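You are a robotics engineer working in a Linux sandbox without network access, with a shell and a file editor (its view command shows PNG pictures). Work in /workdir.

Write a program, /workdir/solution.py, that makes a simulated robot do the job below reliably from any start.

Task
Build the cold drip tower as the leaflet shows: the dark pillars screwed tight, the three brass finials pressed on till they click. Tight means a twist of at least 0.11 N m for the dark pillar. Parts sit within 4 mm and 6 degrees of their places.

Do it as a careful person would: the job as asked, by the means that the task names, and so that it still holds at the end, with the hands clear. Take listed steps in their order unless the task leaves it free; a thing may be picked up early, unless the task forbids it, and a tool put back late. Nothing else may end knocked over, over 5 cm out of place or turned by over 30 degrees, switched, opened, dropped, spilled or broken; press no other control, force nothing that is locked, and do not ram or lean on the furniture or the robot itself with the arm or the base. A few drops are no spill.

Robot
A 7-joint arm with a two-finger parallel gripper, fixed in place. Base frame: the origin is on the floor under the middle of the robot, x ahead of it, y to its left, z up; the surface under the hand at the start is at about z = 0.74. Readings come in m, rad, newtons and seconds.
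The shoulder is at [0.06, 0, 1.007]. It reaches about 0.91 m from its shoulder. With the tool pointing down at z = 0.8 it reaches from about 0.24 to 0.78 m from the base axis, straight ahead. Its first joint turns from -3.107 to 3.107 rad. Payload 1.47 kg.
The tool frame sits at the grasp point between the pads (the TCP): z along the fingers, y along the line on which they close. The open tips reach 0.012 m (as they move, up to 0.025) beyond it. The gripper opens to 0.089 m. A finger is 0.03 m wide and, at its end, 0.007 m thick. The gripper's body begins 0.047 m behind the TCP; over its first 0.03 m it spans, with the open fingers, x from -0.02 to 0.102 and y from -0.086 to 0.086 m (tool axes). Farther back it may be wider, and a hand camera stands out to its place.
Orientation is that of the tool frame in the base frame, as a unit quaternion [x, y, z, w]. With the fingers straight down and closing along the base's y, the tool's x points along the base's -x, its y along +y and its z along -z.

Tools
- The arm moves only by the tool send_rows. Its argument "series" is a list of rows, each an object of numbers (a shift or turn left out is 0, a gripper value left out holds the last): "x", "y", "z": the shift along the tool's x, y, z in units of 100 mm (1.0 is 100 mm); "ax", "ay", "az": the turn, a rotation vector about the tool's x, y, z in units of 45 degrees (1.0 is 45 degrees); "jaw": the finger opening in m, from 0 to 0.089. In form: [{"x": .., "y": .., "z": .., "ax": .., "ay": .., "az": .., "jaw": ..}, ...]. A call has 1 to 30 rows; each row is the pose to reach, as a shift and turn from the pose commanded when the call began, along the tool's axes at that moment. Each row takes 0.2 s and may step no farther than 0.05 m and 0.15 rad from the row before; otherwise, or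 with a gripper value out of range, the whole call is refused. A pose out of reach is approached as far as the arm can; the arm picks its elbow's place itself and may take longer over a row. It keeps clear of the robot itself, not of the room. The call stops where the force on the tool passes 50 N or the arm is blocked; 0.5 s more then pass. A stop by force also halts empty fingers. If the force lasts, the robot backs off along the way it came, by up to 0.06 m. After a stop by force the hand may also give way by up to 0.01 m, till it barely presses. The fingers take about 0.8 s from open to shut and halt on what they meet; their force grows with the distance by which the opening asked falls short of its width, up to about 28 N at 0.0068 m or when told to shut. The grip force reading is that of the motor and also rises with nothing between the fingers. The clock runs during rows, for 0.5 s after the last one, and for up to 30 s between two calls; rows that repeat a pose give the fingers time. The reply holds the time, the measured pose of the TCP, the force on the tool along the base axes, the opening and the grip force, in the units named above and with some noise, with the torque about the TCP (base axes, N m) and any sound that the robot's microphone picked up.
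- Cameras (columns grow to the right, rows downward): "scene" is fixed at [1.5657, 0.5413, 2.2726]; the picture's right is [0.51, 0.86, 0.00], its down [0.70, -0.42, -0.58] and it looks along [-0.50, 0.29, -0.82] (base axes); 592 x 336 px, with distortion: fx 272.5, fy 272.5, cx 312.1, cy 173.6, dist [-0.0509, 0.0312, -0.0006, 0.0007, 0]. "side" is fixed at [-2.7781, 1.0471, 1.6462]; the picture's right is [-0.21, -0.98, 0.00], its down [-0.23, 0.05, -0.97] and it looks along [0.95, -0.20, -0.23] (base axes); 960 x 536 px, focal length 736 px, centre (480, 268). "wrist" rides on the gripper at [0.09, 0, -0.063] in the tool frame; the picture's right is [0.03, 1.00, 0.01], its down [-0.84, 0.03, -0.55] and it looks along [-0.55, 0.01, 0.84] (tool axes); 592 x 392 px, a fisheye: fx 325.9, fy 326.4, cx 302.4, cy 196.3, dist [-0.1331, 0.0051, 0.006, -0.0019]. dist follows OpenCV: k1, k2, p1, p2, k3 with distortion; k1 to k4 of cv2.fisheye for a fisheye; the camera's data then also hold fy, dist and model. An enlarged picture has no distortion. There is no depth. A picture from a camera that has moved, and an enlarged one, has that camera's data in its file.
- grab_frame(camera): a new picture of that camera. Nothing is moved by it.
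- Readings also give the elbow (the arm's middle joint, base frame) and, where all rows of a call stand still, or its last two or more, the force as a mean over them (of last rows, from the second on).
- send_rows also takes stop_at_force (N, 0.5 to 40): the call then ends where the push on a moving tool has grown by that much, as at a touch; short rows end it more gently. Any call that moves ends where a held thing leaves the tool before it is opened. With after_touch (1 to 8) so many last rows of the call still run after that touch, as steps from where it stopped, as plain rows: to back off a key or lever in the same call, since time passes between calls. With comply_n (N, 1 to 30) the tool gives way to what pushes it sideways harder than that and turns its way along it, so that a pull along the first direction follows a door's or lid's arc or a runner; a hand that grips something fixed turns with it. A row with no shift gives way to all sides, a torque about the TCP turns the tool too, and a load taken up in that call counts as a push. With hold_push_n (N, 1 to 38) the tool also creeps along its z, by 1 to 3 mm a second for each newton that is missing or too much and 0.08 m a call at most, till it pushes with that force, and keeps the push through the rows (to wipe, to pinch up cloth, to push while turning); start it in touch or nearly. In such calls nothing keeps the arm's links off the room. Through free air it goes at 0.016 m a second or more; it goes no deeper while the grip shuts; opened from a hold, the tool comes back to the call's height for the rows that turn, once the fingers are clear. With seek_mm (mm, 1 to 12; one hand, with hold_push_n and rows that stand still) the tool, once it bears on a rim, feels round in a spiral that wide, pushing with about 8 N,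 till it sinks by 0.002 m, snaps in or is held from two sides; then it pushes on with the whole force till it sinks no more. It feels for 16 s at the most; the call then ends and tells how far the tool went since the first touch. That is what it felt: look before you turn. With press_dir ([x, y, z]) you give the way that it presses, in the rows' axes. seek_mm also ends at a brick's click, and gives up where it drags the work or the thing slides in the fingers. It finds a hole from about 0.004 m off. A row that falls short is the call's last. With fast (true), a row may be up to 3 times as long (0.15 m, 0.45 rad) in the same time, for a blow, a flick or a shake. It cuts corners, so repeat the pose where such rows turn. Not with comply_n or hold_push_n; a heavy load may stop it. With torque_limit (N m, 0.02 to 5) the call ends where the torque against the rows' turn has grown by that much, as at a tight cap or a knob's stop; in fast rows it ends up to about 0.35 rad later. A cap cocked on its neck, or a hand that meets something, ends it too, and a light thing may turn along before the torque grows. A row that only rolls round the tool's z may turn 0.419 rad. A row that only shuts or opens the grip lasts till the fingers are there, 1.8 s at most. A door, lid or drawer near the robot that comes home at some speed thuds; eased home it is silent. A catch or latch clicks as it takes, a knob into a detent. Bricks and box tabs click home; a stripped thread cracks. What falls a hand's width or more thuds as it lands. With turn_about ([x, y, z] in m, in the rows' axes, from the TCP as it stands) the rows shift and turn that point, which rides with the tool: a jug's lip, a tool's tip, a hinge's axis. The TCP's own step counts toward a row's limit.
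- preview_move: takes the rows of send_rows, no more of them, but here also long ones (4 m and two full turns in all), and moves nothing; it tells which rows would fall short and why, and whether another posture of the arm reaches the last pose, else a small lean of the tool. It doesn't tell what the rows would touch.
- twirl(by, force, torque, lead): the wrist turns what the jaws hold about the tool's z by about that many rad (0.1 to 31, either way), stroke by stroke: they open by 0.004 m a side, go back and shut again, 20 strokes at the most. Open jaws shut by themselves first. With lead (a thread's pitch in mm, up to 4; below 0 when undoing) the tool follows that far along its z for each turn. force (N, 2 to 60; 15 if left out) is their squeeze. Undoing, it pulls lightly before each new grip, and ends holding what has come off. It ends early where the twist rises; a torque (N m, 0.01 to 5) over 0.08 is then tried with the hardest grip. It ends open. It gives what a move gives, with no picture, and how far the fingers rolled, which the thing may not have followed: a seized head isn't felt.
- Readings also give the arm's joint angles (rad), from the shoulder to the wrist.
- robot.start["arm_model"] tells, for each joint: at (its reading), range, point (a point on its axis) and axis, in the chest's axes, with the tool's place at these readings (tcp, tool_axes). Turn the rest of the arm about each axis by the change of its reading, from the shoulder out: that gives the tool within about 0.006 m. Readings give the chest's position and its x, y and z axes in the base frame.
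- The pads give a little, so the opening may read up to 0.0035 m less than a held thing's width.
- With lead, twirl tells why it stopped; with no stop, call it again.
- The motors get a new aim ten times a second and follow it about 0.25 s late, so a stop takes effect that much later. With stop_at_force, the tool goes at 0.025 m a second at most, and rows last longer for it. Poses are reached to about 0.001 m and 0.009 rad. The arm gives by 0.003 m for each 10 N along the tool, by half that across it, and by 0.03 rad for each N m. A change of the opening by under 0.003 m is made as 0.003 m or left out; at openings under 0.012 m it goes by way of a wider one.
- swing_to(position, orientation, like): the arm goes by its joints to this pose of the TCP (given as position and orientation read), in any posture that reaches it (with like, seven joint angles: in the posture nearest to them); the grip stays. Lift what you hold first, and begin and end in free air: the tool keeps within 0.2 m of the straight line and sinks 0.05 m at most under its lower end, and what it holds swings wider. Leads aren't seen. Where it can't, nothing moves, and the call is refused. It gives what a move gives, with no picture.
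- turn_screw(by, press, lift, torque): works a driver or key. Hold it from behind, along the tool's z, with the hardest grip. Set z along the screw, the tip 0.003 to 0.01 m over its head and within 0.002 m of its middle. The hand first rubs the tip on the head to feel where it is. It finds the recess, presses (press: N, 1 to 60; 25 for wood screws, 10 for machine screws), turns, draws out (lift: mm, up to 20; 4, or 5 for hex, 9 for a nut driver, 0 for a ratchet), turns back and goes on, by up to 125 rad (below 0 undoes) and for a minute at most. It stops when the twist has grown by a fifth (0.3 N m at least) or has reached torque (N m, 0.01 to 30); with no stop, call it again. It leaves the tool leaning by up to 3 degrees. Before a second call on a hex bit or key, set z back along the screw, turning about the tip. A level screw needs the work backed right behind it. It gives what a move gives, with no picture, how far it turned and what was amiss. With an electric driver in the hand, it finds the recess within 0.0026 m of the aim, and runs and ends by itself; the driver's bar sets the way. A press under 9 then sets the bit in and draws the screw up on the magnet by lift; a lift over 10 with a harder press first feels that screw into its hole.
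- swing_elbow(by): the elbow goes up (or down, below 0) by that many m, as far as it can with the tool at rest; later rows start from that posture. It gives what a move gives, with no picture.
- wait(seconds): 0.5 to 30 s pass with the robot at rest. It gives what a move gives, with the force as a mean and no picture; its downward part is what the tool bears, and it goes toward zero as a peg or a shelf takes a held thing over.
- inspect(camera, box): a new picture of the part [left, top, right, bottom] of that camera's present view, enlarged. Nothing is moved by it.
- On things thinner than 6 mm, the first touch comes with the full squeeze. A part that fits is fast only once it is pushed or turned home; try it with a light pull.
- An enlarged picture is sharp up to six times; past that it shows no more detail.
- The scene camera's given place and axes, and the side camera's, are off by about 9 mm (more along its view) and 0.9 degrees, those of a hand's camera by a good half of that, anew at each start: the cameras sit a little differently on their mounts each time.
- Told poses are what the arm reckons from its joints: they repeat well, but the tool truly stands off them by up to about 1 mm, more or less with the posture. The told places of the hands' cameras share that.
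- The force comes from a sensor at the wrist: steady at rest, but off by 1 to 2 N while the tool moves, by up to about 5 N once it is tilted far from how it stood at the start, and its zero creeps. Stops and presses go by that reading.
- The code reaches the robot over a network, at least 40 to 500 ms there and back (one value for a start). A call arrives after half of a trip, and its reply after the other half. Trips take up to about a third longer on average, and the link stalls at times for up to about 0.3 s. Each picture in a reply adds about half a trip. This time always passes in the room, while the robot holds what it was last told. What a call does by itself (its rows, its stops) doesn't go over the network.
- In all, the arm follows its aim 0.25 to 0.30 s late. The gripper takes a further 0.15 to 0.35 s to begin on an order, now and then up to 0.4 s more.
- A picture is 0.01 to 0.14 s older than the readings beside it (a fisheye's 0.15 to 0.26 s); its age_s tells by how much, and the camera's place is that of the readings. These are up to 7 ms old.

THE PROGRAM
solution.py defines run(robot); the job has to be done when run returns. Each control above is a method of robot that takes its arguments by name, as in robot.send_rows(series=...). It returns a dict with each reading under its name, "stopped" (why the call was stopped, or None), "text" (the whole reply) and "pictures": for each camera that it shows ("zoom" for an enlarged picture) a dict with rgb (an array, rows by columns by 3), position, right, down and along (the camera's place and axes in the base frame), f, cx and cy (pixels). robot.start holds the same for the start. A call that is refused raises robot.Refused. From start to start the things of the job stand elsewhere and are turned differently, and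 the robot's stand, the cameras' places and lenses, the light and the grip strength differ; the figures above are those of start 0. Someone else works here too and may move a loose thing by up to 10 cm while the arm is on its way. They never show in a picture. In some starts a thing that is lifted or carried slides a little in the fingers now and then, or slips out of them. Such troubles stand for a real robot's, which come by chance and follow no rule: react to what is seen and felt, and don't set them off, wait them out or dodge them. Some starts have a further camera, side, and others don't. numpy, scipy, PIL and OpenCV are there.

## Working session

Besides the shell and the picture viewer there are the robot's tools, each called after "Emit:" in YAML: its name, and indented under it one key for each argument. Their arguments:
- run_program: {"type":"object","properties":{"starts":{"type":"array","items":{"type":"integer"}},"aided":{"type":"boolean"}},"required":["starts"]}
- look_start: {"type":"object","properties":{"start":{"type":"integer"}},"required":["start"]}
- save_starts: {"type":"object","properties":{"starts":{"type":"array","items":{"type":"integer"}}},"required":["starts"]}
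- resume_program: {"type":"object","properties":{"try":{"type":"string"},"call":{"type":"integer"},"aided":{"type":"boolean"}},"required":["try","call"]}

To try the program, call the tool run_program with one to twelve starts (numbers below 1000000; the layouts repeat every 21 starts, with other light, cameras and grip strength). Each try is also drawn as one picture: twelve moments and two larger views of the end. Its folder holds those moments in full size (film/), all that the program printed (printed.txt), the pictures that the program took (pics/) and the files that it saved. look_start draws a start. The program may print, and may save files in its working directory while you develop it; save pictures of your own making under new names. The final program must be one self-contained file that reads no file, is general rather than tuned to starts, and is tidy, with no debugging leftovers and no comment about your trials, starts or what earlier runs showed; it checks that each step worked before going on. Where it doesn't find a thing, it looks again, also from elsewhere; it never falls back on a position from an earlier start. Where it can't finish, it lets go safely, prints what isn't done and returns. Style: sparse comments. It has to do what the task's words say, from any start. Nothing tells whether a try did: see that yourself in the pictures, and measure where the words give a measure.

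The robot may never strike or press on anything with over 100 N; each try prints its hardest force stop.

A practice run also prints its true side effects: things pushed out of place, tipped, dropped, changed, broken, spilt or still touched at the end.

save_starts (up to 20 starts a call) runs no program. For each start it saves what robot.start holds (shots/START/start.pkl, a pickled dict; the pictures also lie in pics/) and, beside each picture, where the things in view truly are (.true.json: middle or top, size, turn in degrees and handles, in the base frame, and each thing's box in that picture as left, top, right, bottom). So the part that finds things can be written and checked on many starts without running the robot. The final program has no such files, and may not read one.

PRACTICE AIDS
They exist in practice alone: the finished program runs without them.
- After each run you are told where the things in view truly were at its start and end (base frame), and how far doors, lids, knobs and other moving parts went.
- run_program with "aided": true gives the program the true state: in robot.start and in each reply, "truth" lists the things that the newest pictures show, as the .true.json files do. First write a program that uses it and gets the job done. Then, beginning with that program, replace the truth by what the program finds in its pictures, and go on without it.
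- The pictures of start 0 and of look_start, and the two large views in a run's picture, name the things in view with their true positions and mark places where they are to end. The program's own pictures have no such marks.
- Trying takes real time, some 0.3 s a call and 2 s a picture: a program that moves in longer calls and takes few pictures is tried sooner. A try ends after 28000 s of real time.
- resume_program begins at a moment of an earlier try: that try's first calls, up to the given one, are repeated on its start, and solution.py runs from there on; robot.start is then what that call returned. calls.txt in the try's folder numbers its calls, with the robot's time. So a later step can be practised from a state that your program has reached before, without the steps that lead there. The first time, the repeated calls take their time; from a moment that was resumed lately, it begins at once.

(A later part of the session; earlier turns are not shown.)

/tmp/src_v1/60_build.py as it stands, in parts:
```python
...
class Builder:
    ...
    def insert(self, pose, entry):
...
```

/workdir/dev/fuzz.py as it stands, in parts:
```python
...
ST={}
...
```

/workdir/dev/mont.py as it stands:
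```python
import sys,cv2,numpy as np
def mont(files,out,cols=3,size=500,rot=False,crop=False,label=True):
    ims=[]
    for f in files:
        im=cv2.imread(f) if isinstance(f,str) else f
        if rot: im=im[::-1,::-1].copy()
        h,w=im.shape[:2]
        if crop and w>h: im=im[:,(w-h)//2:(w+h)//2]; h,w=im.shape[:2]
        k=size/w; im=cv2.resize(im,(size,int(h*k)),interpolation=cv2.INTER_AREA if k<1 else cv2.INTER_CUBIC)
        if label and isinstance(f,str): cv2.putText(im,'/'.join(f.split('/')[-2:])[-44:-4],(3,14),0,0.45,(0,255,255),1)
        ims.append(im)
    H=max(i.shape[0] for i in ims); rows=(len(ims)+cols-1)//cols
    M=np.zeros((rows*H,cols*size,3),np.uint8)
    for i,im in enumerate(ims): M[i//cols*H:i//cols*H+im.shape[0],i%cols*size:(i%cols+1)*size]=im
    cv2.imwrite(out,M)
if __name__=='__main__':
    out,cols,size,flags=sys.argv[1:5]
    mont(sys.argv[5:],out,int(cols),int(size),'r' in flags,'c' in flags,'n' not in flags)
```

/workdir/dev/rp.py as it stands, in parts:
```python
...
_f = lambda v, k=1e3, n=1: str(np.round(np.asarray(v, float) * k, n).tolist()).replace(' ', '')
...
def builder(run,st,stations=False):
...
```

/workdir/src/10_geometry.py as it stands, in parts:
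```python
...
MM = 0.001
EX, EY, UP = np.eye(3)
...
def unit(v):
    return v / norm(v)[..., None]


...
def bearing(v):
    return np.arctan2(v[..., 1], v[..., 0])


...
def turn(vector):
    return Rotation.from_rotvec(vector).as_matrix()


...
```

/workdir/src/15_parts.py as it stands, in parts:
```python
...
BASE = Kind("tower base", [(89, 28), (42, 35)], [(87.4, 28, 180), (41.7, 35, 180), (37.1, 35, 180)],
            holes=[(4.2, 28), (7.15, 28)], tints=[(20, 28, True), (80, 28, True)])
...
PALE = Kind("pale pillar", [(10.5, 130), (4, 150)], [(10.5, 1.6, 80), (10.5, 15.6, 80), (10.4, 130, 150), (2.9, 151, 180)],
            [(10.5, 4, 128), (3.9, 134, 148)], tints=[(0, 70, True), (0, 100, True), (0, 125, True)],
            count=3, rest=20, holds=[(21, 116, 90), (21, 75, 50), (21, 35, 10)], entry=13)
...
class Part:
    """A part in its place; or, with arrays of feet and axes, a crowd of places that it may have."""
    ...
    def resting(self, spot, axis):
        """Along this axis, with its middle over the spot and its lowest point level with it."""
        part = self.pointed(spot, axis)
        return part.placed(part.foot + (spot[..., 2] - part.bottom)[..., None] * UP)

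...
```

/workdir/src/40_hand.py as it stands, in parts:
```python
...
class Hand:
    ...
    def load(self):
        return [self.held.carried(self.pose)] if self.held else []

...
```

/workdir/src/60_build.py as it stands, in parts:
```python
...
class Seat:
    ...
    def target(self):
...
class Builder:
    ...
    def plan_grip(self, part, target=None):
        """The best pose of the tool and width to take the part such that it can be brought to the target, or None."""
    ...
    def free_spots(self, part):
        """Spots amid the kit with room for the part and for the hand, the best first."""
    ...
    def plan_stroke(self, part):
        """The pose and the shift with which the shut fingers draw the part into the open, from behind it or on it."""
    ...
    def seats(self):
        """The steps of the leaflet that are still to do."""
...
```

```bash
cd /workdir && cat src/30_arm.py src/40_hand.py
```

```text
# ---------------------------------------------------------------- the arm

OPEN = 0.089
# Balls about the wrist: back along the forearm, along the elbow's axis, along the wrist's, to the tool's, along that; radius.
LINKS = MM * np.array([(0, 0, 0, 0, 0, 52), (0, 0, -65, 0, 0, 50), (60, 0, -75, 0, 0, 42), (115, 0, -55, 0, 0, 42),
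                       (160, 0, -5, 0, 0, 50), (215, 0, 0, 0, 0, 50), (280, 0, 0, 0, 0, 58), (290, -70, 0, 0, 0, 65),
                       (0, 0, 15, 0, 0, 52), (0, 0, 15, 76, -10, 52), (0, 0, 0, 76, 0, 52), (0, 0, 0, 76, 50, 50)])
MAST = [post([-0.115, 0.185, 0], 1.5, 0.025), post([-0.08, 0.185, 1.46], 0.15, 0.1)]   # the robot's own, with its head


class Arm:
    """Kinematics of the arm, used to try motions before they are made."""

    def __init__(self, start):
        model, chest = start["arm_model"], np.array(start["chest position"])
        self.at = np.array(model["at"])
        self.low, self.high = np.array(model["range"]).T
        self.points = np.array(model["point"] + [model["tcp"]]) + chest
        self.axes = unit(np.array(model["axis"]))
        self.tool = Rotation.from_matrix(np.array(model["tool_axes"]).T).as_matrix()
        self.skew = np.array([np.cross(np.eye(3), axis) for axis in self.axes])
        self.shoulder = self.points[0]

    def forward(self, joints):
        """Joint points with the TCP last, joint axes, and the tool's axes."""
        change = (joints - self.at)[:, None, None]
        turns = np.eye(3) + np.sin(change) * self.skew + (1 - np.cos(change)) * self.skew @ self.skew
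        frames = np.array(list(itertools.accumulate(turns, np.matmul)))
        links = np.einsum("nij,nj->ni", frames, np.diff(self.points, axis=0))
        points = np.cumsum(np.vstack([self.shoulder, links]), 0)
        return points, np.einsum("nij,nj->ni", frames, self.axes), frames[-1] @ self.tool

    def pose(self, joints):
        points, _, axes = self.forward(joints)
        return points[-1], axes

    def azimuth(self, point):
        return bearing(point - self.shoulder)

    def reach(self, point):
        return norm((point - self.shoulder)[..., :2])

    def place(self, azimuth, reach, height):
        return at_height(self.shoulder + reach * heading(azimuth), height)

    def attitude(self, pose):
        """The tool's roll and its leans outwards and sideways, as seen from the shoulder."""
        axes = turn(-self.azimuth(pose[0]) * UP) @ pose[1]
        lean = turn_onto(-UP, axes[:, 2])
        sideways, inward, _ = turn_of(lean)
        return bearing(lean.T @ axes[:, 0]), -inward, sideways

    def solve(self, pose, seed=None, elbow=0.0):
        """The joints for the pose, onward from the seed or else with the elbow turned this far aside; or None."""
        roll, outward, sideways = self.attitude(pose)
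        guess = [self.azimuth(pose[0]) - 0.6 * elbow, 0.2, elbow, 1.7, sideways, 1.3 - 0.5 * outward, -roll]
        joints, free = np.array(guess if seed is None else seed), (np.arange(7) != 2) | (seed is not None)
        for _ in range(25):
            points, pivots, tool = self.forward(joints)
            error = np.r_[pose[0] - points[-1], 0.3 * turn_of(pose[1] @ tool.T)]
            if norm(error) < 0.3 * MM:
                return joints
            jacobian = np.c_[np.cross(pivots, points[-1] - points[:7]), 0.3 * pivots][free]
            step = np.linalg.solve(jacobian @ jacobian.T + 1e-4 * np.eye(free.sum()), jacobian @ error)
            joints[free] += step / max(1, 2 * np.abs(step).max())
        return None

    def comfortable(self, joints):
        """Whether every joint has room to spare, with the elbow and the wrist not stretched."""
        return np.all((joints > self.low + 0.12) & (joints < self.high - 0.12)) and joints[3] > 0.65 and joints[5] > 0.15

    def swing(self, start, end, step):
        """Postures from start to end, between which the hand moves by about this step."""
        shares = np.linspace(0, 1, 9)
        poses = [self.pose(start + share * (end - start)) for share in shares]
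        pace = max(max(norm(a[0] - b[0]), 0.2 * norm(turn_of(a[1].T @ b[1]))) for a, b in zip(poses, poses[1:]))
        return np.linspace(start, end, int(pace / shares[1] / step) + 2)[1:]

    def balls(self, joints):
        """The forearm and the wrist, which bulge sideways along the axes of their joints."""
        points, axes, _ = self.forward(joints)
        frame = np.array([-axes[4], axes[3], axes[5], np.cross(axes[6], axes[5]), axes[6]])
        return np.c_[points[5] + LINKS[:, :5] @ frame, LINKS[:, 5]]


def fingertip(opening):
    """How far the tips reach beyond the TCP at this opening."""
    return np.sqrt(0.055 ** 2 - (opening / 2 - 0.009) ** 2) - 0.030


def finger_corners(opening):
    sections = [(x, y, -back) for back, thick in ((0, 8), (42, 17)) for x in (-15.5, 15.5) for y in (0, thick)]
    return np.array(sections) * MM + [0, opening / 2, fingertip(opening)]


def finger_balls(opening):
    half, tip = opening / 2 / MM, fingertip(opening) / MM
    finger = [(x, half + 3.5, tip - back, 4) for x in (-12, 0, 12) for back in (4, 12)]
    finger += [(x, half + size, tip - back, size) for x in (-9, 9) for back, size in ((22, 6), (33, 8))]
    finger += [(0, half + 14, tip - 47, 15), (0, half + 25, tip - 62, 16), (0, half / 2 + 35, tip / 2 - 76, 18)]
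    return np.array(finger) * MM


def hand_balls(opening):
    """The gripper with its camera as balls (x, y, z, radius) in the tool frame."""
    body = np.array([(0, 0, -67, 20), (0, 22, -105, 40), (0, -22, -105, 40), (0, 0, -145, 44), (0, 0, -195, 46),
                     (0, 0, -247, 50), (95, 0, -75, 30), (68, 0, -110, 14), (45, 0, -135, 14),
                     (-50, 12, -112, 22), (-50, -12, -112, 22), (-50, 0, -135, 22)]) * MM
    finger = finger_balls(min(opening, OPEN))
    return np.vstack([finger, finger * [1, -1, 1, 1], body])


# ---------------------------------------------------------------- moving

MARGIN = 15 * MM
SLIDE = 25 * MM                # room under a carried part, should it slide in the fingers
CRUISE = 0.11                  # the height over the table that longer ways keep to
VIAS = [(0.6, 0.35), (0.3, 0.35), (0.48, 0.48), (0.38, 0.56)]   # reaches and heights by which a way may lead


class Room:
    """All that the hand has to keep clear of."""

    def __init__(self):
        self.table = 0.74
        self.fixtures = []
        self.racks = []            # low posts where wood was seen beside a part
        self.homes = []            # the parts as they were first seen
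        self.loose = []
        self.tower = []

    @property
    def plate(self):
        """The topmost of the base and the shelves in the tower."""
        return [part for part in self.tower if part.kind.holes][-1]

    def move_tower(self, plate):
        before = self.plate.foot, self.plate.axes
        for part in self.tower:
            part.update(part.seen_from(before).carried((plate.foot, plate.axes)))

    @contextlib.contextmanager
    def supposing(self, loose):
        """For plans that are made as if these were the loose parts."""
        real, self.loose = self.loose, loose
        yield
        self.loose = real

    def cylinders(self, without=None):
        parts = [part.cylinders() for part in self.loose + self.tower if part is not without]
        return np.vstack([post(np.zeros(3), self.table, 2)] + MAST + self.fixtures + self.racks + parts)


class Hand:
    def __init__(self, robot, room):
        self.robot, self.room, self.arm = robot, room, Arm(robot.start)
        self.held = None           # the part in the fingers, in the tool frame
        self.clamp = 0.0           # the opening at which they closed on it
        self.sounds = ""
        self.note(robot.start)

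    def note(self, reading):
        self.reading = reading
        self.pose = np.array(reading["position"]), Rotation.from_quat(reading["orientation"]).as_matrix()
        self.aim = self.pose
        self.opening = reading["grip_width"]
        self.joints = np.array(reading["joint angles"])
        self.halted = bool(reading.get("stopped")) or "out of reach" in reading["text"]
        self.sounds += " ".join(line for line in reading["text"].splitlines() if line.startswith("heard"))
        if self.held and self.opening < self.clamp - 5 * MM:
            raise Trouble(f"the {self.held.kind.name} slipped from the fingers")

    @property
    def load(self):
        return [self.held.carried(self.pose)] if self.held else []

    @property
    def snapped(self):
        return "snap" in self.sounds or "click" in self.sounds

    def rows(self, poses):
        (origin, axes), spin, rows = self.aim, np.zeros(3), []
        for place, tool in poses:
            short = turn_of(axes.T @ tool)
            spin = min((short, short - 2 * np.pi * unit(short + 1e-12)), key=lambda option: norm(option - spin))
            step = np.r_[(place - origin) @ axes / 0.1, spin / (np.pi / 4)]
            rows.append(dict(zip(("x", "y", "z", "ax", "ay", "az"), step.tolist())))
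        return rows

    def follow(self, poses, jaw=None, **options):
        """Goes through the poses, a row each; tells whether it got to the end."""
        for first in range(0, len(poses), 30):
            batch = poses[first:first + 30]
            rows = self.rows(batch)
            if jaw is not None:
                rows[0]["jaw"] = float(np.clip(jaw, 0, OPEN))
            self.note(self.robot.send_rows(series=rows, **options))
            if self.halted or "hold_push_n" in options:
                return False
            self.aim = batch[-1]
        return True

    def line(self, goal, step=0.03, **options):
        return self.follow(between(self.aim, goal, step) + [goal], **options)

    def feel(self, shift, force=4, step=4 * MM):
        """Shifts gently; tells whether it touched something on the way."""
        start, way = self.aim, unit(shift)
        touched = not self.line(shifted(start, shift), step, stop_at_force=force)
        if touched:
            self.aim = shifted(start, (self.pose[0] - start[0]) @ way * way)
        return touched

    def settle(self, goal, point=np.zeros(3)):
        """Goes to the goal and trims the pose until this point of the tool frame is in place."""
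        if not self.line(goal, 5 * MM, stop_at_force=5):
            raise Trouble("the hand met something in its way")
        for gain in (0.8, 0.6, 0.5):
            error = goal[0] + goal[1] @ point - self.pose[0] - self.pose[1] @ point
            skew = turn_of(goal[1] @ self.pose[1].T)
            if norm(error[:2]) < 0.5 * MM and abs(error[2]) < 1.2 * MM and norm(skew) < 0.008:
                break
            axes = turn(gain * skew * (norm(skew) > 0.005)) @ self.aim[1]
            self.line((self.aim[0] + gain * error + (self.aim[1] - axes) @ point, axes))

    def grip(self, opening):
        self.follow([self.aim] * 2, jaw=opening)

    def rest(self):
        """Lets the arm come to a standstill, since pictures are older than the readings."""
        self.follow([self.aim])

    def balls(self, opening=None):
        """The hand and what it holds, with the fingers both as they are and at this opening."""
        balls = [hand_balls(width) for width in (self.opening, opening) if width is not None]
        return np.vstack(balls + [self.held.balls()] if self.held else balls)

    def posture(self, pose, cylinders, seed=None, elbows=(0, 0.6, -0.6, 1.1, -1.1)):
        """Joints for the pose that keep the arm clear, with the elbow turned aside where it has to be; or None."""
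        for elbow in elbows if seed is None else (0,):
            joints = self.arm.solve(pose, seed, elbow)
            easy = joints is not None and self.arm.comfortable(joints)
            if easy and clearance(self.arm.balls(joints), cylinders) > MARGIN:
                return joints
            if not easy and not elbow:
                break
        return None

    def trace(self, poses):
        """The joints with which the arm would end after these rows; None if it would not stay clear."""
        joints, cylinders = self.joints, self.room.cylinders()
        for pose in poses:
            if (joints := self.posture(pose, cylinders, joints)) is None:
                break
        return joints

    def fits(self, pose, opening=None, seed=None):
        cylinders = self.room.cylinders()
        return clearance(carried(self.balls(opening), pose), cylinders) > MARGIN and self.posture(pose, cylinders, seed) is not None

    def approaches(self, pose, joints, balls, cylinders):
        """Postures in free air from which the hand comes straight down to this pose."""
        tightest = min(clearance(carried(balls, pose), cylinders) - MM, 3 * MM)
        for rise in np.arange(0, 0.4, 0.02):
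            raised = shifted(pose, rise * UP)
            gap = clearance(carried(balls, raised), cylinders)
            joints = self.posture(raised, cylinders, joints)
            if joints is None or gap < tightest:
                return
            if gap > MARGIN:
                yield joints

    def free(self, postures, balls, cylinders, caution=0.0):
        """Whether a motion through these postures is clear, the more so where it is fast."""
        return all(clearance(np.vstack([carried(balls, self.arm.pose(joints)), self.arm.balls(joints)]), cylinders)
                   > 0.9 * MARGIN + caution * min(k, len(postures) - 1 - k, 5) / 5 for k, joints in enumerate(postures))

    def route(self, goal, seed, balls, caution, slide, floor):
        """Postures of the shortest clear way of this form: straight up, by the joints above the floor, straight down."""
        arm, cylinders, vias = self.arm, self.room.cylinders(), []
        ends = list(self.approaches(goal, seed, balls, cylinders))[::2]
        starts = [arm.solve(shifted(self.aim, rise * UP), self.joints) for rise in np.arange(0, 0.64, 0.045) ** 2] + [self.joints]
        for pose, (reach, height) in itertools.product((self.aim, goal), VIAS):
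            azimuth = arm.azimuth(pose[0])
            for axes in pose[1], tool_axes(azimuth + np.clip(arm.attitude(pose)[0], -2.5, 2.5)):
                vias.append(self.posture((arm.place(azimuth, reach, self.room.table + height), axes), cylinders, elbows=[0]))
        cylinders[0, 6] += floor
        cylinders[:, 2] += slide
        starts, ends, vias = ([joints for joints in postures if joints is not None and self.free([joints], balls, cylinders)]
                              for postures in (starts, ends, vias))
        nodes, reached = ends + vias + starts, set()
        places = [arm.pose(joints)[0] for joints in nodes]
        queue = [(norm(places[k] - self.aim[0]), [k]) for k in range(len(ends + vias), len(nodes))]
        while queue:
            cost, way = heapq.heappop(queue)
            here = way[-1]
            swing = arm.swing(nodes[way[-2]], nodes[here], 0.02) if len(way) > 1 and here not in reached else []
            if here in reached or not self.free(swing, balls, cylinders, caution):
                continue
            if here < len(ends):
                return [nodes[k] for k in way]
            reached.add(here)
            for k in range(len(ends + vias)):
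                length = norm(places[k] - places[here]) + 0.1 * np.abs(nodes[k] - nodes[here]).max() + 0.05
                heapq.heappush(queue, (cost + length + (k < len(ends)) * norm(places[k] - goal[0]), way + [k]))
        return None

    def lowest(self, place, axes, balls, cylinders):
        """The lowest pose over this place at which the hand can carry a part."""
        pose = at_height(place, self.room.table + 0.7), axes
        while (gap := clearance(carried(balls, pose), cylinders)) > MARGIN:
            pose = shifted(pose, -max(gap - MARGIN, 5 * MM) * UP)
        return shifted(pose, (SLIDE + MARGIN - gap) * UP)

    def low_way(self, goal, roll, step=0.02):
        """The cost and poses of a way that keeps the held part close over the table, where a fall does least harm."""
        arm, cylinders, balls, (origin, axes) = self.arm, self.room.cylinders(), self.balls(), self.aim
        chord = at_height(goal[0] - origin, 0)
        count, aside = int(norm(chord) / step) + 1, step * unit(np.cross(chord, UP))
        cells = list(itertools.product(range(-3, count + 1), range(-2, 8)))
        places = origin + cells @ np.array([chord / count, aside * np.sign(aside @ (origin - arm.shoulder))])
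        angles = arm.azimuth(places) - arm.azimuth(origin) + roll * np.clip(1.3 * np.array(cells)[:, 0] / count, 0, 1)
        poses = [self.lowest(place, turn(angle * UP) @ axes, balls, cylinders) for place, angle in zip(places, angles)]
        rises = np.array([9 if self.posture(pose, cylinders, elbows=[0]) is None else max(pose[0][2] - origin[2], -0.02) for pose in poses])
        lengths = cdist(places, places)
        risks = (lengths + np.abs(rises - rises[:, None])) * (np.maximum(rises, rises[:, None]) + 0.05)
        costs, onward = dijkstra(risks * (lengths < 1.5 * step), indices=cells.index((count, 0)), return_predecessors=True)
        way = [cells.index((0, 0))]
        while onward[way[-1]] >= 0:
            way.append(onward[way[-1]])
        rises = ndimage.grey_closing(ndimage.maximum_filter1d(rises[way], 3), 5)
        rises = rises[:np.flatnonzero(rises < rises[len(way) // 3:].min() + 0.03)[-1] + 1]
        poses = [(places[k] + rise * UP, poses[k][1]) for k, rise in zip(way, rises)]
        return (costs[way[0]], poses) if self.trace(poses) is not None else (np.inf, [])

    def swing(self, end):
        """Goes by the joints, in stretches short enough to stay near the straight line."""
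        stages = np.linspace(self.joints, end, int(np.abs(end - self.joints)[:6].max()) + 2)
        for before, joints in zip(stages, stages[1:]):
            position, axes = self.arm.pose(joints)
            try:
                self.note(self.robot.swing_to(position=position.tolist(), like=joints.tolist(),
                                              orientation=Rotation.from_matrix(axes).as_quat().tolist()))
            except self.robot.Refused:
                self.follow([self.arm.pose(posture) for posture in self.arm.swing(before, joints, 0.025)])
            if self.halted:
                return False
            self.aim = position, axes
        return True

    def travel(self, goal, opening=None, seed=None):
        """Goes to the goal through free air, gently with a part; the fingers take their opening once they are clear."""
        arm, balls, step = self.arm, self.balls(opening), 0.025 if self.held else 0.04
        distance = norm((goal[0] - self.aim[0])[:2])
        if self.held and distance > 0.15:
            rolls = arm.attitude(goal)[0] - arm.attitude(self.aim)[0], 0
            low = min((self.low_way(goal, roll) for roll in rolls), key=lambda way: way[0])[1]
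            if low and self.follow([pose for leg in zip([self.aim] + low, low + low[-1:]) for pose in between(*leg, 0.03)]):
                distance = 0
        terms = itertools.product((0.025, 0), (SLIDE, 0) if self.held else (0,), (CRUISE, 0) if distance > 0.05 else (0,))
        way = next(filter(None, (self.route(goal, seed, balls, *term) for term in terms)), None)
        if not way:
            raise Trouble("there is no clear way for the hand")
        up, down = between(self.aim, arm.pose(way[0]), step), between(arm.pose(way[-1]), goal, step)
        legs = [[arm.pose(joints) for joints in arm.swing(start, end, step)] for start, end in zip(way, way[1:])]
        rows = [pose for leg in [up, *legs, down] for pose in leg + leg[-1:]]
        if self.held and (joints := self.trace(rows)) is not None and abs(joints[2] - way[-1][2]) < 0.6:
            arrived = self.follow(rows)
        else:
            arrived = self.is_at(up[-1]) or self.follow(up)
            if not self.held and opening is not None and abs(self.opening - opening) > 3 * MM:
                self.grip(opening)
            arrived = arrived and all(map(self.swing, way[1:])) and (self.is_at(goal) or self.follow(down + [goal]))
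        if not arrived or not self.is_at(goal):
            self.aim = self.pose
            raise Trouble(f"the hand was held up: {self.reading['stopped'] or 'the arm falls short'}")

    def is_at(self, pose):
        return norm(self.pose[0] - pose[0]) < 5 * MM and norm(turn_of(pose[1].T @ self.pose[1])) < 0.03
```

```bash
cd /workdir && cat dev/off.py | head -30; ls runs/051_start119 | head -30; ls shots | tr '\n' ' '; cat dev/fuzz2.py
```

```text
import pickle,glob,sys,time,json,os
sys.path.insert(0,'/workdir/dev')
for f in sorted(glob.glob('/workdir/src/*.py')): exec(compile(open(f).read(),f,'exec'))
from mont import mont
np.set_printoptions(suppress=True,linewidth=200)
def load(path):
    D=pickle.load(open(path,'rb'))
    for p in D['pics'].values(): p['rgb']=cv2.imdecode(p['rgb'],1)
    return D
def mkview(p,mount=np.zeros(6)):
    v=View(p,mount); b=finger_balls(p['jaw']); b=np.vstack([b,b*[1,-1,1,1]]); b[:,:3]=p['pose'][0]+b[:,:3]@p['pose'][1].T; b[:,3]+=0.003; v.hide(b); v.joints=np.array(p['q']); return v
def draw(v,parts,k=1):
    im=np.asarray(v.picture['rgb'])[...,::-1].copy(); im[v.clear<0.5]//=2; im[v.clear<0.5,0]+=60
    im=cv2.resize(im,None,fx=k,fy=k,interpolation=cv2.INTER_CUBIC)
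    for p in parts:
        px=(outline(p,v,3)[0][0]+0.5)*k-0.5
        for u in px:
            if abs(u).max()<5000: cv2.circle(im,tuple(int(x) for x in np.round(u*8)),6,(255,0,255),-1,cv2.LINE_AA,3)
    return im
KINDS={k.name:k for k in [BASE,DARK,PALE,CARAFE,SHELF,TUBE,BASKET,CUP,GLOBE,COVER,FINIAL]}
calls.txt
end.pkl
film
film.png
log.txt
p0004.pkl
p0007.pkl
p0010.pkl
p0013.pkl
p0016.pkl
p0019.pkl
p0022.pkl
p0025.pkl
p0028.pkl
p0031.pkl
p0036.pkl
p0039.pkl
p0042.pkl
p0045.pkl
p0048.pkl
p0051.pkl
p0054.pkl
p0057.pkl
p0060.pkl
p0063.pkl
p0066.pkl
p0069.pkl
p0072.pkl
p0075.pkl
p0078.pkl
0 1 10 11 12 13 14 15 16 17 18 19 2 20 21 22 23 24 25 26 27 28 29 3 30 31 32 33 34 35 36 37 38 39 4 5 6 7 8 9 # fuzz2.py first last 0 : kinematic builds in which parts lie close to a neighbour when their turn comes
src=open('/workdir/dev/fuzz.py').read(); head,tail=src.split("if __name__=='__main__':")
exec(head)
_in2=Builder.install
def _crowd(s,seat):
    room=s.room; part=next((p for p in room.loose if p.kind is seat.kind),None)
    if part and not part.kind.rest and rng.random()<1:
        for _ in range(3000):
            q=part.placed(part.foot+rng.uniform(0.02,0.2)*heading(rng.uniform(-4,4)))
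            others=[o for o in room.loose if o is not part and not o.kind.rest]
            if not others: break
            g=clearance(q.balls(),np.vstack([o.cylinders() for o in others]))
            if 0.0<g<0.015 and clearance(q.balls(),room.cylinders(without=part)[1:])>0.0 and 0.28<s.hand.arm.reach(q.middle)<0.78:
                part.update(q); LOG.append(f'~{g*1e3:.0f}'); break
    return _in2(s,seat)
Builder.install=_crowd
_do=Builder.draw_out
def _draw(s,p): LOG.append('<DRAW>'); return _do(s,p)
Builder.draw_out=_draw
def _t(s,*a): _i(s,*a); LOG.append('<'+a[0].replace('the ','').replace(' had to be laid anew','!').replace('brass ','').replace('glass ','')+'>')
Trouble.__init__=_t
exec("if __name__=='__main__':"+tail)
```

Emit:
save_starts:
  starts: [133]

```text
shots/133: start.pkl, pics/000_scene.true.json, pics/000_wrist.true.json, pics/000_side.true.json
```

```bash
cd /workdir && cat dev/fuzz.py; cat shots/133/pics/000_scene.true.json | head -c 2500; cat src/50_eye.py | sed -n 215,407p
```

```text
# fuzz.py first last inject_p [shift_m] : kinematics-only builds on perturbed layouts
exec(open('/workdir/dev/rp.py').read())
import traceback,collections
ST={}
for d in sorted(glob.glob('/workdir/runs/03[0-9]_start*')+glob.glob('/workdir/runs/04[023]_start*')):
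    if os.path.exists(d+'/state1.pkl') and os.path.exists(d+'/state17.pkl'): ST[int(d.split('start')[1])%21]=os.path.basename(d)
class Refused(Exception): pass
class Fake:
    Refused=Refused
    def __init__(s,arm,q): s.arm=arm; s.q=q; s.cmd=arm.pose(q); s.w=OPEN; s.width=0; s.n=0
    def reply(s,stopped=None,text='',**k):
        s.n+=1; p,a=s.arm.pose(s.q); p=p+s.bias
        return {'position':p.tolist(),'orientation':Rotation.from_matrix(a).as_quat().tolist(),'grip_width':s.w,'joint angles':s.q.tolist(),'text':text,'stopped':stopped,**k}
    def send_rows(s,series,**k):
        o,a=s.cmd
        for r in series:
            if 'jaw' in r:
                if r['jaw']>s.width: s.width=0
                s.w=max(r['jaw'],s.width)
            pose=o+a@np.array([r['x'],r['y'],r['z']])*0.1,a@turn(np.array([r['ax'],r['ay'],r['az']])*np.pi/4)
            for sub in between(s.cmd,pose,0.01):
                q=s.arm.solve(sub,s.q)
                if q is None or (q<s.arm.low).any() or (q>s.arm.high).any(): s.cmd=s.arm.pose(s.q); LOG.append('SHORT@'+traceback.extract_stack()[-4].name); return s.reply('falls short')
                s.q=q
            s.cmd=pose
        return s.reply(text='heard: snap' if 'hold_push_n' in k else '')
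    def swing_to(s,position,like,orientation): s.q=np.array(like); s.cmd=s.arm.pose(s.q); return s.reply()
    def twirl(s,**k): s.w+=0.008; s.width=0; return s.reply('torque',**{'fingers rolled':16})
LOG=[]; rng=None; P=float(sys.argv[3]); SH=float(sys.argv[4]) if len(sys.argv)>4 else 0.025; done=set()
def hit(tag):
    key=(len(B.room.tower),tag)
    if key not in done and rng.random()<P: done.add(key); LOG.append('*'+tag); return True
    done.add(key); return False
_i=Trouble.__init__
def _t(s,*a):
    _i(s,*a)
    if a[0]!='inj' and not (LOG[-1]=='*measT' and 'not where' in a[0]): LOG.append('<'+a[0]+'@'+'>'.join(f.name for f in traceback.extract_stack()[-5:-2] if f.name not in('hover','install','build','<genexpr>'))+'>')
Trouble.__init__=_t
def visible(eye,p):
    m=p.seen_from(eye.hand.pose).middle[None]; return len(eye.lens.facing(m))>0
def noisy(p): return p.placed(p.foot+rng.normal(size=3)*[.0004,.0004,0],score=0.9)
class V:
    def __init__(s,eye): s.origin=eye.hand.pose[0]+eye.hand.pose[1]@eye.lens.origin; s.warmth=np.zeros(2)
    def without(s,*a): return s
    def silhouettes(s,*a): return s
Eye.zoom=lambda s,*a:V(s); Eye.frame=lambda s:V(s); Eye.map_racks=lambda *a:None
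def hunt(part,*a): return [noisy(part)]
def refine(part,*a,**k): return part.placed(part.foot,score=0.9)
def search(g,*a,**k): return g[:1]
def spin_to_holes(p,v): return p
def edge_scores(c,*a): return -np.abs(np.arange(len(c.foot))-120.)
Eye.confirm=lambda s,p: noisy(p) if visible(s,p) and not hit('conf') else None
Eye.measure=lambda s,p,tilt=0: noisy(p) if visible(s,p) and V(s).origin[2]>p.top[2]+0.02 and not hit('meas'+str(bool(s.hand.held))[0]) else None
Eye.measure_held=lambda s:None
def _seek(s,lost):
    LOG.append('SEEK')
    if r:=s.examine(lost): s.room.loose.insert(0,r)
    else: raise Stuck('lost for good')
Eye.seek=_seek; Eye.survey=lambda s:None
def _feel(s,shift,force=4,step=0.004):
    who=traceback.extract_stack()[-2].name
    if who=='lower': shift=shift+(5+0.4*force)*MM*UP
    if who=='press': shift=shift/2
    ok=s.line(shifted(s.aim,shift),0.01)
    if who=='grasp':
        if hit('grasp'): raise Trouble('inj')
        s.robot.width=s.robot.next
    return who in('lower','press') or not ok
Hand.feel=_feel
_g=Builder.grasp
def _grasp(s,p,pose,w): s.robot.next=w-MM; return _g(s,p,pose,w)
Builder.grasp=_grasp
_in=Builder.install
def _inst(s,seat): LOG.append(f'|{len(s.room.tower)}'); return _in(s,seat)
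Builder.install=_inst
def make(n):
    global rng,B
    rng=np.random.default_rng(n); b=B=builder(ST[n%21],1); room=b.room; done.clear(); LOG.clear()
    sh=rng.uniform(-1,1,3)*[SH,SH,0]; sh[2]=rng.uniform(0.73,0.75)-room.table; k=np.clip(room.tower[0].size*1e3*rng.uniform(0.96,1.04),0.92,1.08)*MM
    room.table+=sh[2]; room.fixtures=[np.r_[c[:3]+sh,c[3:]] for c in room.fixtures]
    for p in room.loose+room.tower:
        p.foot=p.foot+sh; p.size=k
        if p.kind in(BASE,FINIAL,SHELF): p.update(p.nudged(np.r_[0,0,0,rng.uniform(-3,3)*(UP if p.kind is FINIAL else p.axis)]))
    room.homes=[copy.copy(p) for p in room.loose]
    pose=b.eye.viewpoint(room.tower[0].top,0.3); f=Fake(b.hand.arm,b.hand.posture(pose,room.cylinders())); f.bias=np.zeros(3)
    b.robot=b.hand.robot=b.eye.robot=f; b.hand.note(f.reply()); return b
if __name__=='__main__':
  for n in (range(int(sys.argv[1]),int(sys.argv[2])) if sys.argv[2]!='-' else map(int,sys.argv[1].split(','))):
    if n%21 not in ST: continue
    b=make(n); t=time.time(); res='ok'
    try: b.build()
    except Stuck as e: res=f'STUCK {e}'
    except Exception: res='CRASH '+traceback.format_exc()[-500:]
    LOG.append('|end'); b.stand_clear()
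    steps=' '.join(LOG).split('|')
    def short(s):
        return s[:260]
    print(n,f'L{n%21} r{b.hand.arm.reach(b.room.tower[0].foot):.2f} s{b.room.tower[0].size*1e3:.2f} {time.time()-t:.0f}s',res,'|'.join(short(s) for s in steps if '<' in s or 'SHORT' in s or 'SEEK' in s),flush=True)
{"time_s": 0.0, "things": [{"name": "tower base", "centre": [0.548, -0.189, 0.753], "size": [0.172, 0.172, 0.034], "yaw": 84.0, "tilt": 0, "foot_top_z": [0.736, 0.77], "box": [428, 110, 455, 132]}, {"name": "glass carafe", "centre": [0.396, -0.403, 0.78], "size": [0.069, 0.069, 0.088], "yaw": 84.0, "tilt": 0, "foot_top_z": [0.736, 0.824], "box": [437, 84, 447, 99]}, {"name": "round shelf", "centre": [0.391, 0.115, 0.755], "size": [0.157, 0.157, 0.01], "yaw": -123.0, "tilt": 0, "foot_top_z": [0.75, 0.76], "box": [477, 138, 503, 158]}, {"name": "round shelf", "centre": [0.574, 0.075, 0.755], "size": [0.157, 0.157, 0.01], "yaw": -49.0, "tilt": 0, "foot_top_z": [0.75, 0.76], "box": [451, 141, 477, 162]}, {"name": "glass tube", "centre": [0.332, -0.095, 0.777], "size": [0.054, 0.054, 0.081], "yaw": -175.0, "tilt": 0, "foot_top_z": [0.736, 0.818], "box": [472, 112, 484, 126]}, {"name": "coffee basket", "centre": [0.29, -0.223, 0.77], "size": [0.054, 0.054, 0.067], "yaw": 54.0, "tilt": 0, "foot_top_z": [0.736, 0.803], "box": [465, 99, 475, 111]}, {"name": "pale pillar", "centre": [0.537, -0.355, 0.828], "size": [0.02, 0.02, 0.145], "yaw": 170.0, "tilt": 0, "foot_top_z": [0.755, 0.9], "box": [427, 87, 436, 104]}, {"name": "pale pillar", "centre": [0.553, -0.385, 0.828], "size": [0.02, 0.02, 0.145], "yaw": 72.0, "tilt": 0, "foot_top_z": [0.755, 0.9], "box": [423, 84, 432, 102]}, {"name": "pale pillar", "centre": [0.58, -0.478, 0.828], "size": [0.02, 0.02, 0.145], "yaw": 34.0, "tilt": 0, "foot_top_z":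 [0.755, 0.9], "box": [411, 77, 420, 94]}, {"name": "brass drip cup", "centre": [0.563, -0.545, 0.783], "size": [0.048, 0.048, 0.048], "yaw": -87.0, "tilt": 0, "foot_top_z": [0.759, 0.807], "box": [408, 78, 416, 85]}, {"name": "glass globe", "centre": [0.438, 0.255, 0.786], "size": [0.085, 0.081, 0.099], "yaw": -112.0, "tilt": 0, "foot_top_z": [0.736, 0.835], "box": [494, 156, 511, 171]}, {"name": "globe cover", "centre": [0.623, 0.352, 0.752], "size": [0.056, 0.056, 0.032], "yaw": 18.0, "tilt": 0, "foot_top_z": [0.736, 0.768], "box": [481, 186, 491, 195]}, {"name": "dark pillar", "centre": [0.491, -0.365, 0.813], "size": [0.02, 0.02, 0.135], "yaw": -29.0, "tilt": 0, "foot_top_z": [0.746, 0.881], "box": [432, 86, 440, 101]}, {"name": "dark pillar", "centre": [0.504, -0.421, 0.813], "size": [0.02, 0.02, 0.135], "yaw": 46.0, "tilt": 0, "foot_top_z": [0.746, 0.881]}, {"name": "dark pillar", "centre": [0.518, -0.477, 0.813], "size": [0.02, 0.02, 0.135], "yaw": -108.0, "tilt        for _ in range(6):
            spot = spots[novelty.argmax()]
            novelty[norm(spots - spot) < 0.03 + 0.4 * lost.kind.height * lost.size] = 0
            found += hunt(lost, nearest(views, spot), at_height(spot, room.table), 0.04, 1)
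        return found

    def seek(self, lost):
        """Looks for a part that is not where it was, first about that place and then all over the table."""
        room, kind, views, changes = self.room, lost.kind, [], []
        stations = sorted((station for station in self.stations if self.hand.fits(station[0], OPEN)),
                          key=lambda station: norm((station[1].origin - lost.middle)[:2]))
        for batch, radius in ((stations[:5], 0.25), (stations[5:], 1.2)):
            for pose, earlier in sorted(batch, key=lambda station: self.arm.azimuth(station[0][0])):
                if self.go(pose):
                    views.append(self.frame().without(room.tower[1:]))
                    changes.append(views[-1].since(earlier, room.table).without(room.tower * (room.plate.kind is SHELF), 6 * MM))
            if not views:
                continue
            guesses = self.strays(lost, changes, self.places(lost.middle, radius, 0.01))
            for way in {(kind.rest, False), (0, kind is FINIAL)}:
                guesses += self.candidates(self.resting_ways(kind, *way), views, self.places(lost.middle, radius), 4)
            for guess in guesses:
                guess.score *= (not self.is_other(guess, lost)) * 0.7 ** self.rejections(kind, guess.middle)
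            guesses = [guess for guess in sorted(guesses, key=lambda guess: -guess.score)[:4] if guess.score > 0.25]
            if norm((lost.middle - room.plate.foot)[:2]) < 0.15:
                crown = at_height(room.plate.top, max(part.top[2] for part in room.tower) - 0.025)
                guesses = [lost.resting(crown, UP)] * bool(crown[2] > room.plate.top[2]) + guesses
                guesses += [lost.resting(spot, UP) for spot in room.plate.top + 0.05 * spokes(3)]
            tried = []
            for guess in guesses:
                if all(norm(guess.middle - other.middle) > 0.015 for other in tried):
                    if seen := self.examine(guess):
                        return room.loose.insert(0, seen)
                    tried.append(guess)
            self.rejected += tried

    def find(self, kind):
        """A loose part of this kind; when none is known, the table is searched from more and more places."""
        base = self.room.tower[0]
        for radius, height in ((0.42, 0.58), (0.66, 0.42), (None, None)):
            if part := next((part for part in self.room.loose if part.kind is kind), None):
                return part
            if radius:
                self.sweep(self.arm.azimuth(base.foot) + np.radians(np.arange(-60, 81, 20)), radius, height)
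                self.seek(Part(kind, base.size, base.foot))
        raise Stuck(f"no {kind.name} is to be seen")

    def rejections(self, kind, spots):
        return sum(norm(other.middle - spots) < 0.01 + other.radius for other in self.rejected if other.kind is kind)

    def unoccupied(self, part, shifts):
        """For each shift, whether the part would be clear of the known parts there."""
        free = np.ones(len(shifts), bool)
        for other in self.room.loose + self.room.tower:
            near = np.flatnonzero(norm(part.middle + shifts - other.middle) < 0.2)
            balls = np.c_[part.middle + shifts[near], np.full(len(near), 0.65 * part.radius)]
            free[near] &= gaps(balls, other.cylinders()) > 0
        return free

    def is_other(self, seen, part):
        """Whether what was taken for the part is another one that is known, or lies inside one."""
        room, core = self.room, np.r_[seen.middle, 0.5 * min(seen.radius, norm(seen.top - seen.middle))]
        nested = not seen.lying and norm((seen.middle - room.plate.foot)[:2]) < 0.01
        solids = room.tower[:1] if nested else [other for other in room.tower if other.radius > 0.015]
        return (any(clearance(np.r_[seen.middle, 2 * MM], other.cylinders()) < 0 for other in room.loose if other is not part)
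                or any(clearance(core, other.cylinders()) < 0 for other in solids)
                or any(norm(other.middle - seen.middle) < 0.012 for other in room.tower))

    @staticmethod
    def slack(part):
        """How far a loose part may be off its resting way."""
        if part.kind is SHELF:
            return [5 * MM, 5 * MM, 5 * MM, 0.1, 0.1, 0.03]
        return [4 * MM, 4 * MM, 0.1 * MM, 0.002, 0.002, 0.2 * part.lying]

    def confirm(self, part):
        """Looks closely at a loose part below the hand; gives it as it is seen, or None."""
        views, guesses, fits = [self.zoom([part], 0.025)], [part], []
        if part.kind is FINIAL:
            views = [views[0].silhouettes(part.middle, np.percentile(views[0].warmth, 30))]
            guesses = [part.nudged(np.r_[0, 0, 0, angle * UP]) for angle in np.arange(24) * np.pi / 12]
        for guess in [part] + search(guesses, views, disc(0.022, MM), 1.5 * MM):
            if part.kind is SHELF:
                guess = spin_to_holes(refine(guess, views, self.slack(part), 6 * MM), views)
            fits.append(refine(guess, views, self.slack(part)))
        seen = max(fits, key=lambda fit: fit.score)
        sure = seen.score > (0.8 if part.kind is FINIAL else 0.6)
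        return seen if sure and not self.is_other(seen, part) else None

    def examine(self, part):
        """Looks at a part from all round; gives it as it lies, any way up, or None."""
        room, views, fits = self.room, [], []
        covers = room.tower + [other for other in room.loose if other.top[2] > part.top[2] + 0.04]
        around = [(roll, (-0.1, 0.2, 0.5, -0.4), 4) for roll in (-2.3, -0.8, 0.8, 2.3)]
        afar = [(roll, (0.7, 0.9, 1.1, 1.3), 3) for roll in (0.8, -0.8, 0.3, -0.3)]
        for roll, leans, enough in around + afar:
            poses = (self.viewpoint(part.middle, far, roll, lean) for far in (0.27, 0.34, 0.42) for lean in leans)
            if len(views) < enough and any(map(self.go, poses)):
                view = self.zoom([part], 0.03 + 0.3 * part.kind.height * part.size)
                views.append(view.without([other for other in covers if other.top[2] > part.middle[2] + 0.03
                                           and norm(other.top - view.origin) < norm(part.middle - view.origin)]))
        if len(views) < 2:
            return None
        shapes = [view.silhouettes(part.middle, np.percentile(view.warmth, 30)) for view in views if part.kind is FINIAL]
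        for sights in filter(None, (views, shapes)):
            guesses = hunt(part, sights, at_height(part.middle, max(part.bottom - 0.012, room.table)), 0.04, 2)
            for guess in guesses[:1]:
                guesses += hunt(part, sights, at_height(guess.middle, max(guess.bottom, room.table) - 3 * MM), 0.014, 2)
            for guess in guesses + [guess.flipped(part.kind.tints[0][1]) for guess in guesses if part.kind in GLASS]:
                seen = refine(spin_to_holes(guess, sights) if part.kind is SHELF else guess, sights, [3 * MM] * 3 + [0.1] * 3)
                borne = clearance(seen.balls(), room.cylinders(without=part)) < 0.025
                if borne and seen.bottom > room.table - 0.2 * seen.radius - 3 * MM and not self.is_other(seen, part):
                    fits.append(seen.placed(seen.foot, score=(guess.score + seen.score) / 2))
        seen = max(fits, key=lambda fit: fit.score - 0.01 * fit.tilt, default=None)
        if not seen or seen.score < (0.5 if part.kind in GLASS else 0.78 if part.kind is FINIAL else 0.65):
            return None
        if part.kind is FINIAL and abs(seen.tilt - FINIAL.on_side) < 0.3 and seen.bottom < room.table + 3 * MM:
            seen = seen.nudged(np.r_[0, 0, 0, (FINIAL.on_side - seen.tilt) * unit(np.cross(UP, seen.axis))])
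        known = [seen] + [other for other in room.loose + room.tower if other is not part]
        self.map_racks(seen, [view.without(known) for view in views])
        return seen

    def map_racks(self, part, views):
        """Notes the spots beside the part that have the colour of wood in every view."""
        room, spots = self.room, at_height(part.middle, self.room.table + 11 * MM) + disc(0.07, 5 * MM)
        spots = spots[gaps(np.c_[spots, np.full(len(spots), 3 * MM)], np.vstack(room.fixtures + [part.cylinders()])) > 0]
        if len(spots):
            warmth, clear = np.array([lookup(np.dstack([view.warmth, view.clear]), view.project(spots[None]))[0] for view in views]).T
            wood = ((warmth > self.neutral + 0.3) | (clear < 1)).all(1) & ((clear == 1).sum(1) > 1)
            room.racks = [post(at_height(spot, room.table), 15 * part.size, 3 * MM) for spot in spots[wood]]

    def measure(self, part, tilt=0.0005):
        """Looks closely at a part of the tower; gives it as it is seen about its place, or None."""
        covers = [other for other in self.room.tower if other.foot[2] > part.foot[2] + 5 * MM and other.top[2] > part.top[2]]
        views = [self.zoom([part], 0.01).without(covers + self.hand.load)]
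        slack = [3 * MM, 3 * MM] + ([MM, tilt, tilt, 0.05] if part.kind.holes else [0, tilt, tilt, 0])
        guesses = [part] + search([part], views, disc(0.012, MM), 1.5 * MM)
        fits = [refine(guess, views, slack) for guess in guesses]
        seen = fits[1] if fits[1].score > fits[0].score + 0.1 else fits[0]
        seen.foot[2] = part.foot[2]
        return seen if seen.score > 0.5 and views[0].origin[2] > part.top[2] + 0.02 else None

    def track(self):
        """Sets the whole tower right by its topmost plate; tells whether that is seen."""
        if seen := self.measure(self.room.plate):
            self.room.move_tower(seen)
        return bool(seen)

    def check_tower(self):
        """Looks down at the tower, which may have been shifted or turned."""
        plate = self.room.plate
        if not self.look_at(plate.top, (0.35, 0.3, 0.44)):
            return
        views = [self.frame().without(self.hand.load)]
        seen = search([plate], views, disc(0.14, 2 * MM), 3 * MM)[0]
        seen = refine(seen, views, [3 * MM, 3 * MM, 0, 0, 0, 0], 3 * MM)
        if seen.score > 0.45:
            views.append(self.zoom([seen]).without(self.hand.load))
            standing = [part for part in self.room.tower if part.middle[2] > plate.top[2]]
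            marks = [next((part for part in standing if norm((part.foot - place)[:2]) < 0.01),
                          Part(STUD if plate.kind is SHELF else INSERT, plate.size, place))
                     for place in plate.pillar_places(plate.kind.holes[0][1])]
            angles = np.radians(np.arange(-60, 60, 0.5))
            turns = turn(angles[:, None] * UP)
            fits = sum(edge_scores(mark.placed(seen.foot + turns @ (mark.foot - plate.foot)), views, 2 * MM) for mark in marks)
            self.room.move_tower(seen.placed(seen.foot, turns[fits.argmax()] @ plate.axes))
        self.track()

    def measure_held(self):
        """Sees how the part sits in the fingers, where it may have slid or swung."""
        hand = self.hand
        part, axes, fingers = hand.load[0], hand.pose[1], carried(finger_balls(hand.opening), hand.pose)

        def possible(place):
            gap = clearance(fingers, place.cylinders())
            return gap < 4 * MM and (gap > -5 * MM or part.kind is SHELF)

        views = [self.zoom([part, part.placed(part.foot - SLIDE * UP)], 0.012)]
        slack = [MM, 0.5 * MM, MM, 0.004, 0.02, 0.03 * (part.kind is SHELF)]
        pivot = hand.pose[0] + (fingertip(hand.opening) - 8 * MM) * axes[:, 2]
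        swings = [turn(angle * axes[:, 1]) for angle in np.arange(-0.3, 0.31, 0.03)]
        swung = [part.placed(pivot + swing @ (part.foot - pivot), swing @ part.axes) for swing in swings]
        drops = [down * MM * -UP for down in range(-8, 56) if possible(part.placed(part.foot - down * MM * UP))] or [np.zeros(3)]
        slides = [drop + across * MM * np.cross(UP, axes[:, 1]) for drop in drops for across in range(-2, 3)]
        guesses = [part] + search([part], views, np.array(drops), 1.5 * MM) + search(swung, views, np.array(slides), 1.5 * MM)
        seen, *others = (refine(guess, views, slack, frame=axes) for guess in guesses)
        other = max(others, key=lambda fit: fit.score * possible(fit))
        if other.score * possible(other) > max(seen.score * possible(seen) + (0.025 if part.kind in (DARK, PALE) else 0.12), 0.62):
            seen = other
        if seen.score > 0.45:
            hand.held = seen.seen_from(hand.pose)
```

```bash
cd /workdir && cat > dev/t133.py <<'EOF'
sys_argv=None
import sys; sys.argv=[0,0,0,'0']
src=open('/workdir/dev/fuzz.py').read(); exec(src.split("if __name__=='__main__':")[0])
def scene():
    b=builder(ST[133%21],10); room=b.room
    base=room.tower[0]; print(ST[133%21],_f(base.foot),base.size,room.table,[p.kind.name for p in room.tower])
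    k=0.96*MM; room.table=0.736
    base=Part(BASE,k,np.array([.548,-.189,.736]),turn(bearing(np.array([.485-.548,-.182+.189,0]))*UP)); room.tower=[base]
    while len(room.tower)<10: room.tower.append(b.seats()[0].target())
    for p in room.tower: print(p.kind.name,_f(p.middle,1e3,0))
    room.loose=[p for p in room.loose if p.kind is not PALE]
    part=Part(PALE,k,np.zeros(3)).resting(np.array([.643,-.181,.736]),unit(np.array([-.1,1,0.])))
    room.loose.insert(0,part)
    for p in room.loose: print('loose',p.kind.name,_f(p.middle,1e3,0))
    return b,part
if __name__=='__main__':
    b,part=scene(); t=time.time()
    print('grip',b.plan_grip(part),time.time()-t); s=b.plan_stroke(part); print('stroke',s and (_f(s[0][0]),_f(s[0][1][:,2],1,2),_f(s[0][1][:,1],1,2),_f(s[1])),time.time()-t)
    print([_f(s[:2],1e3,0) for s in b.free_spots(part)][:40])
EOF
python3 dev/t133.py; python3 - <<'EOF'
import json,numpy as np
for n in (649,654):
    j=json.load(open(f'/workdir/runs/055_start133/pics/{n}_zoom.json')); print(j)
EOF
```

```text
040_start70 [547.0,-189.1,737.1] 0.0009555108676394093 0.7371000653654676 ['tower base', 'dark pillar', 'dark pillar', 'dark pillar', 'glass carafe', 'round shelf', 'glass tube', 'coffee basket', 'pale pillar', 'pale pillar']
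tower base [548.0,-189.0,753.0]
dark pillar [485.0,-182.0,821.0]
dark pillar [573.0,-247.0,821.0]
dark pillar [586.0,-138.0,821.0]
glass carafe [548.0,-189.0,807.0]
round shelf [548.0,-189.0,871.0]
glass tube [548.0,-189.0,905.0]
coffee basket [548.0,-189.0,922.0]
pale pillar [586.0,-138.0,948.0]
pale pillar [485.0,-182.0,948.0]
loose pale pillar [643.0,-181.0,746.0]
loose round shelf [574.0,75.0,757.0]
loose globe cover [623.0,351.0,753.0]
loose glass globe [438.0,255.0,786.0]
loose brass drip cup [564.0,-545.0,783.0]
loose brass finial [545.0,215.0,746.0]
loose brass finial [315.0,260.0,746.0]
loose brass finial [444.0,345.0,746.0]
grip None 0.07585811614990234
stroke None 0.0807342529296875
['[343.0,-313.0]', '[311.0,-159.0]', '[364.0,-249.0]', '[356.0,-72.0]', '[341.0,-54.0]', '[426.0,-47.0]', '[403.0,-53.0]', '[410.0,-80.0]', '[417.0,-74.0]', '[434.0,-62.0]']
{'position': [0.6279, -0.1418, 1.0248], 'right': [-0.8481, -0.529, 0.0299], 'down': [-0.5283, 0.8486, 0.0281], 'along': [-0.0403, 0.0081, -0.9992], 'f': 491.7, 'cx': 328.8, 'cy': 397.5, 'age_s': 0.168}
{'position': [0.7419, -0.1287, 1.0053], 'right': [0.5538, -0.832, -0.0338], 'down': [-0.666, -0.4669, 0.5817], 'along': [-0.4997, -0.2997, -0.8127], 'f': 403.2, 'cx': 329.6, 'cy': 439.5, 'age_s': 0.165}
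```

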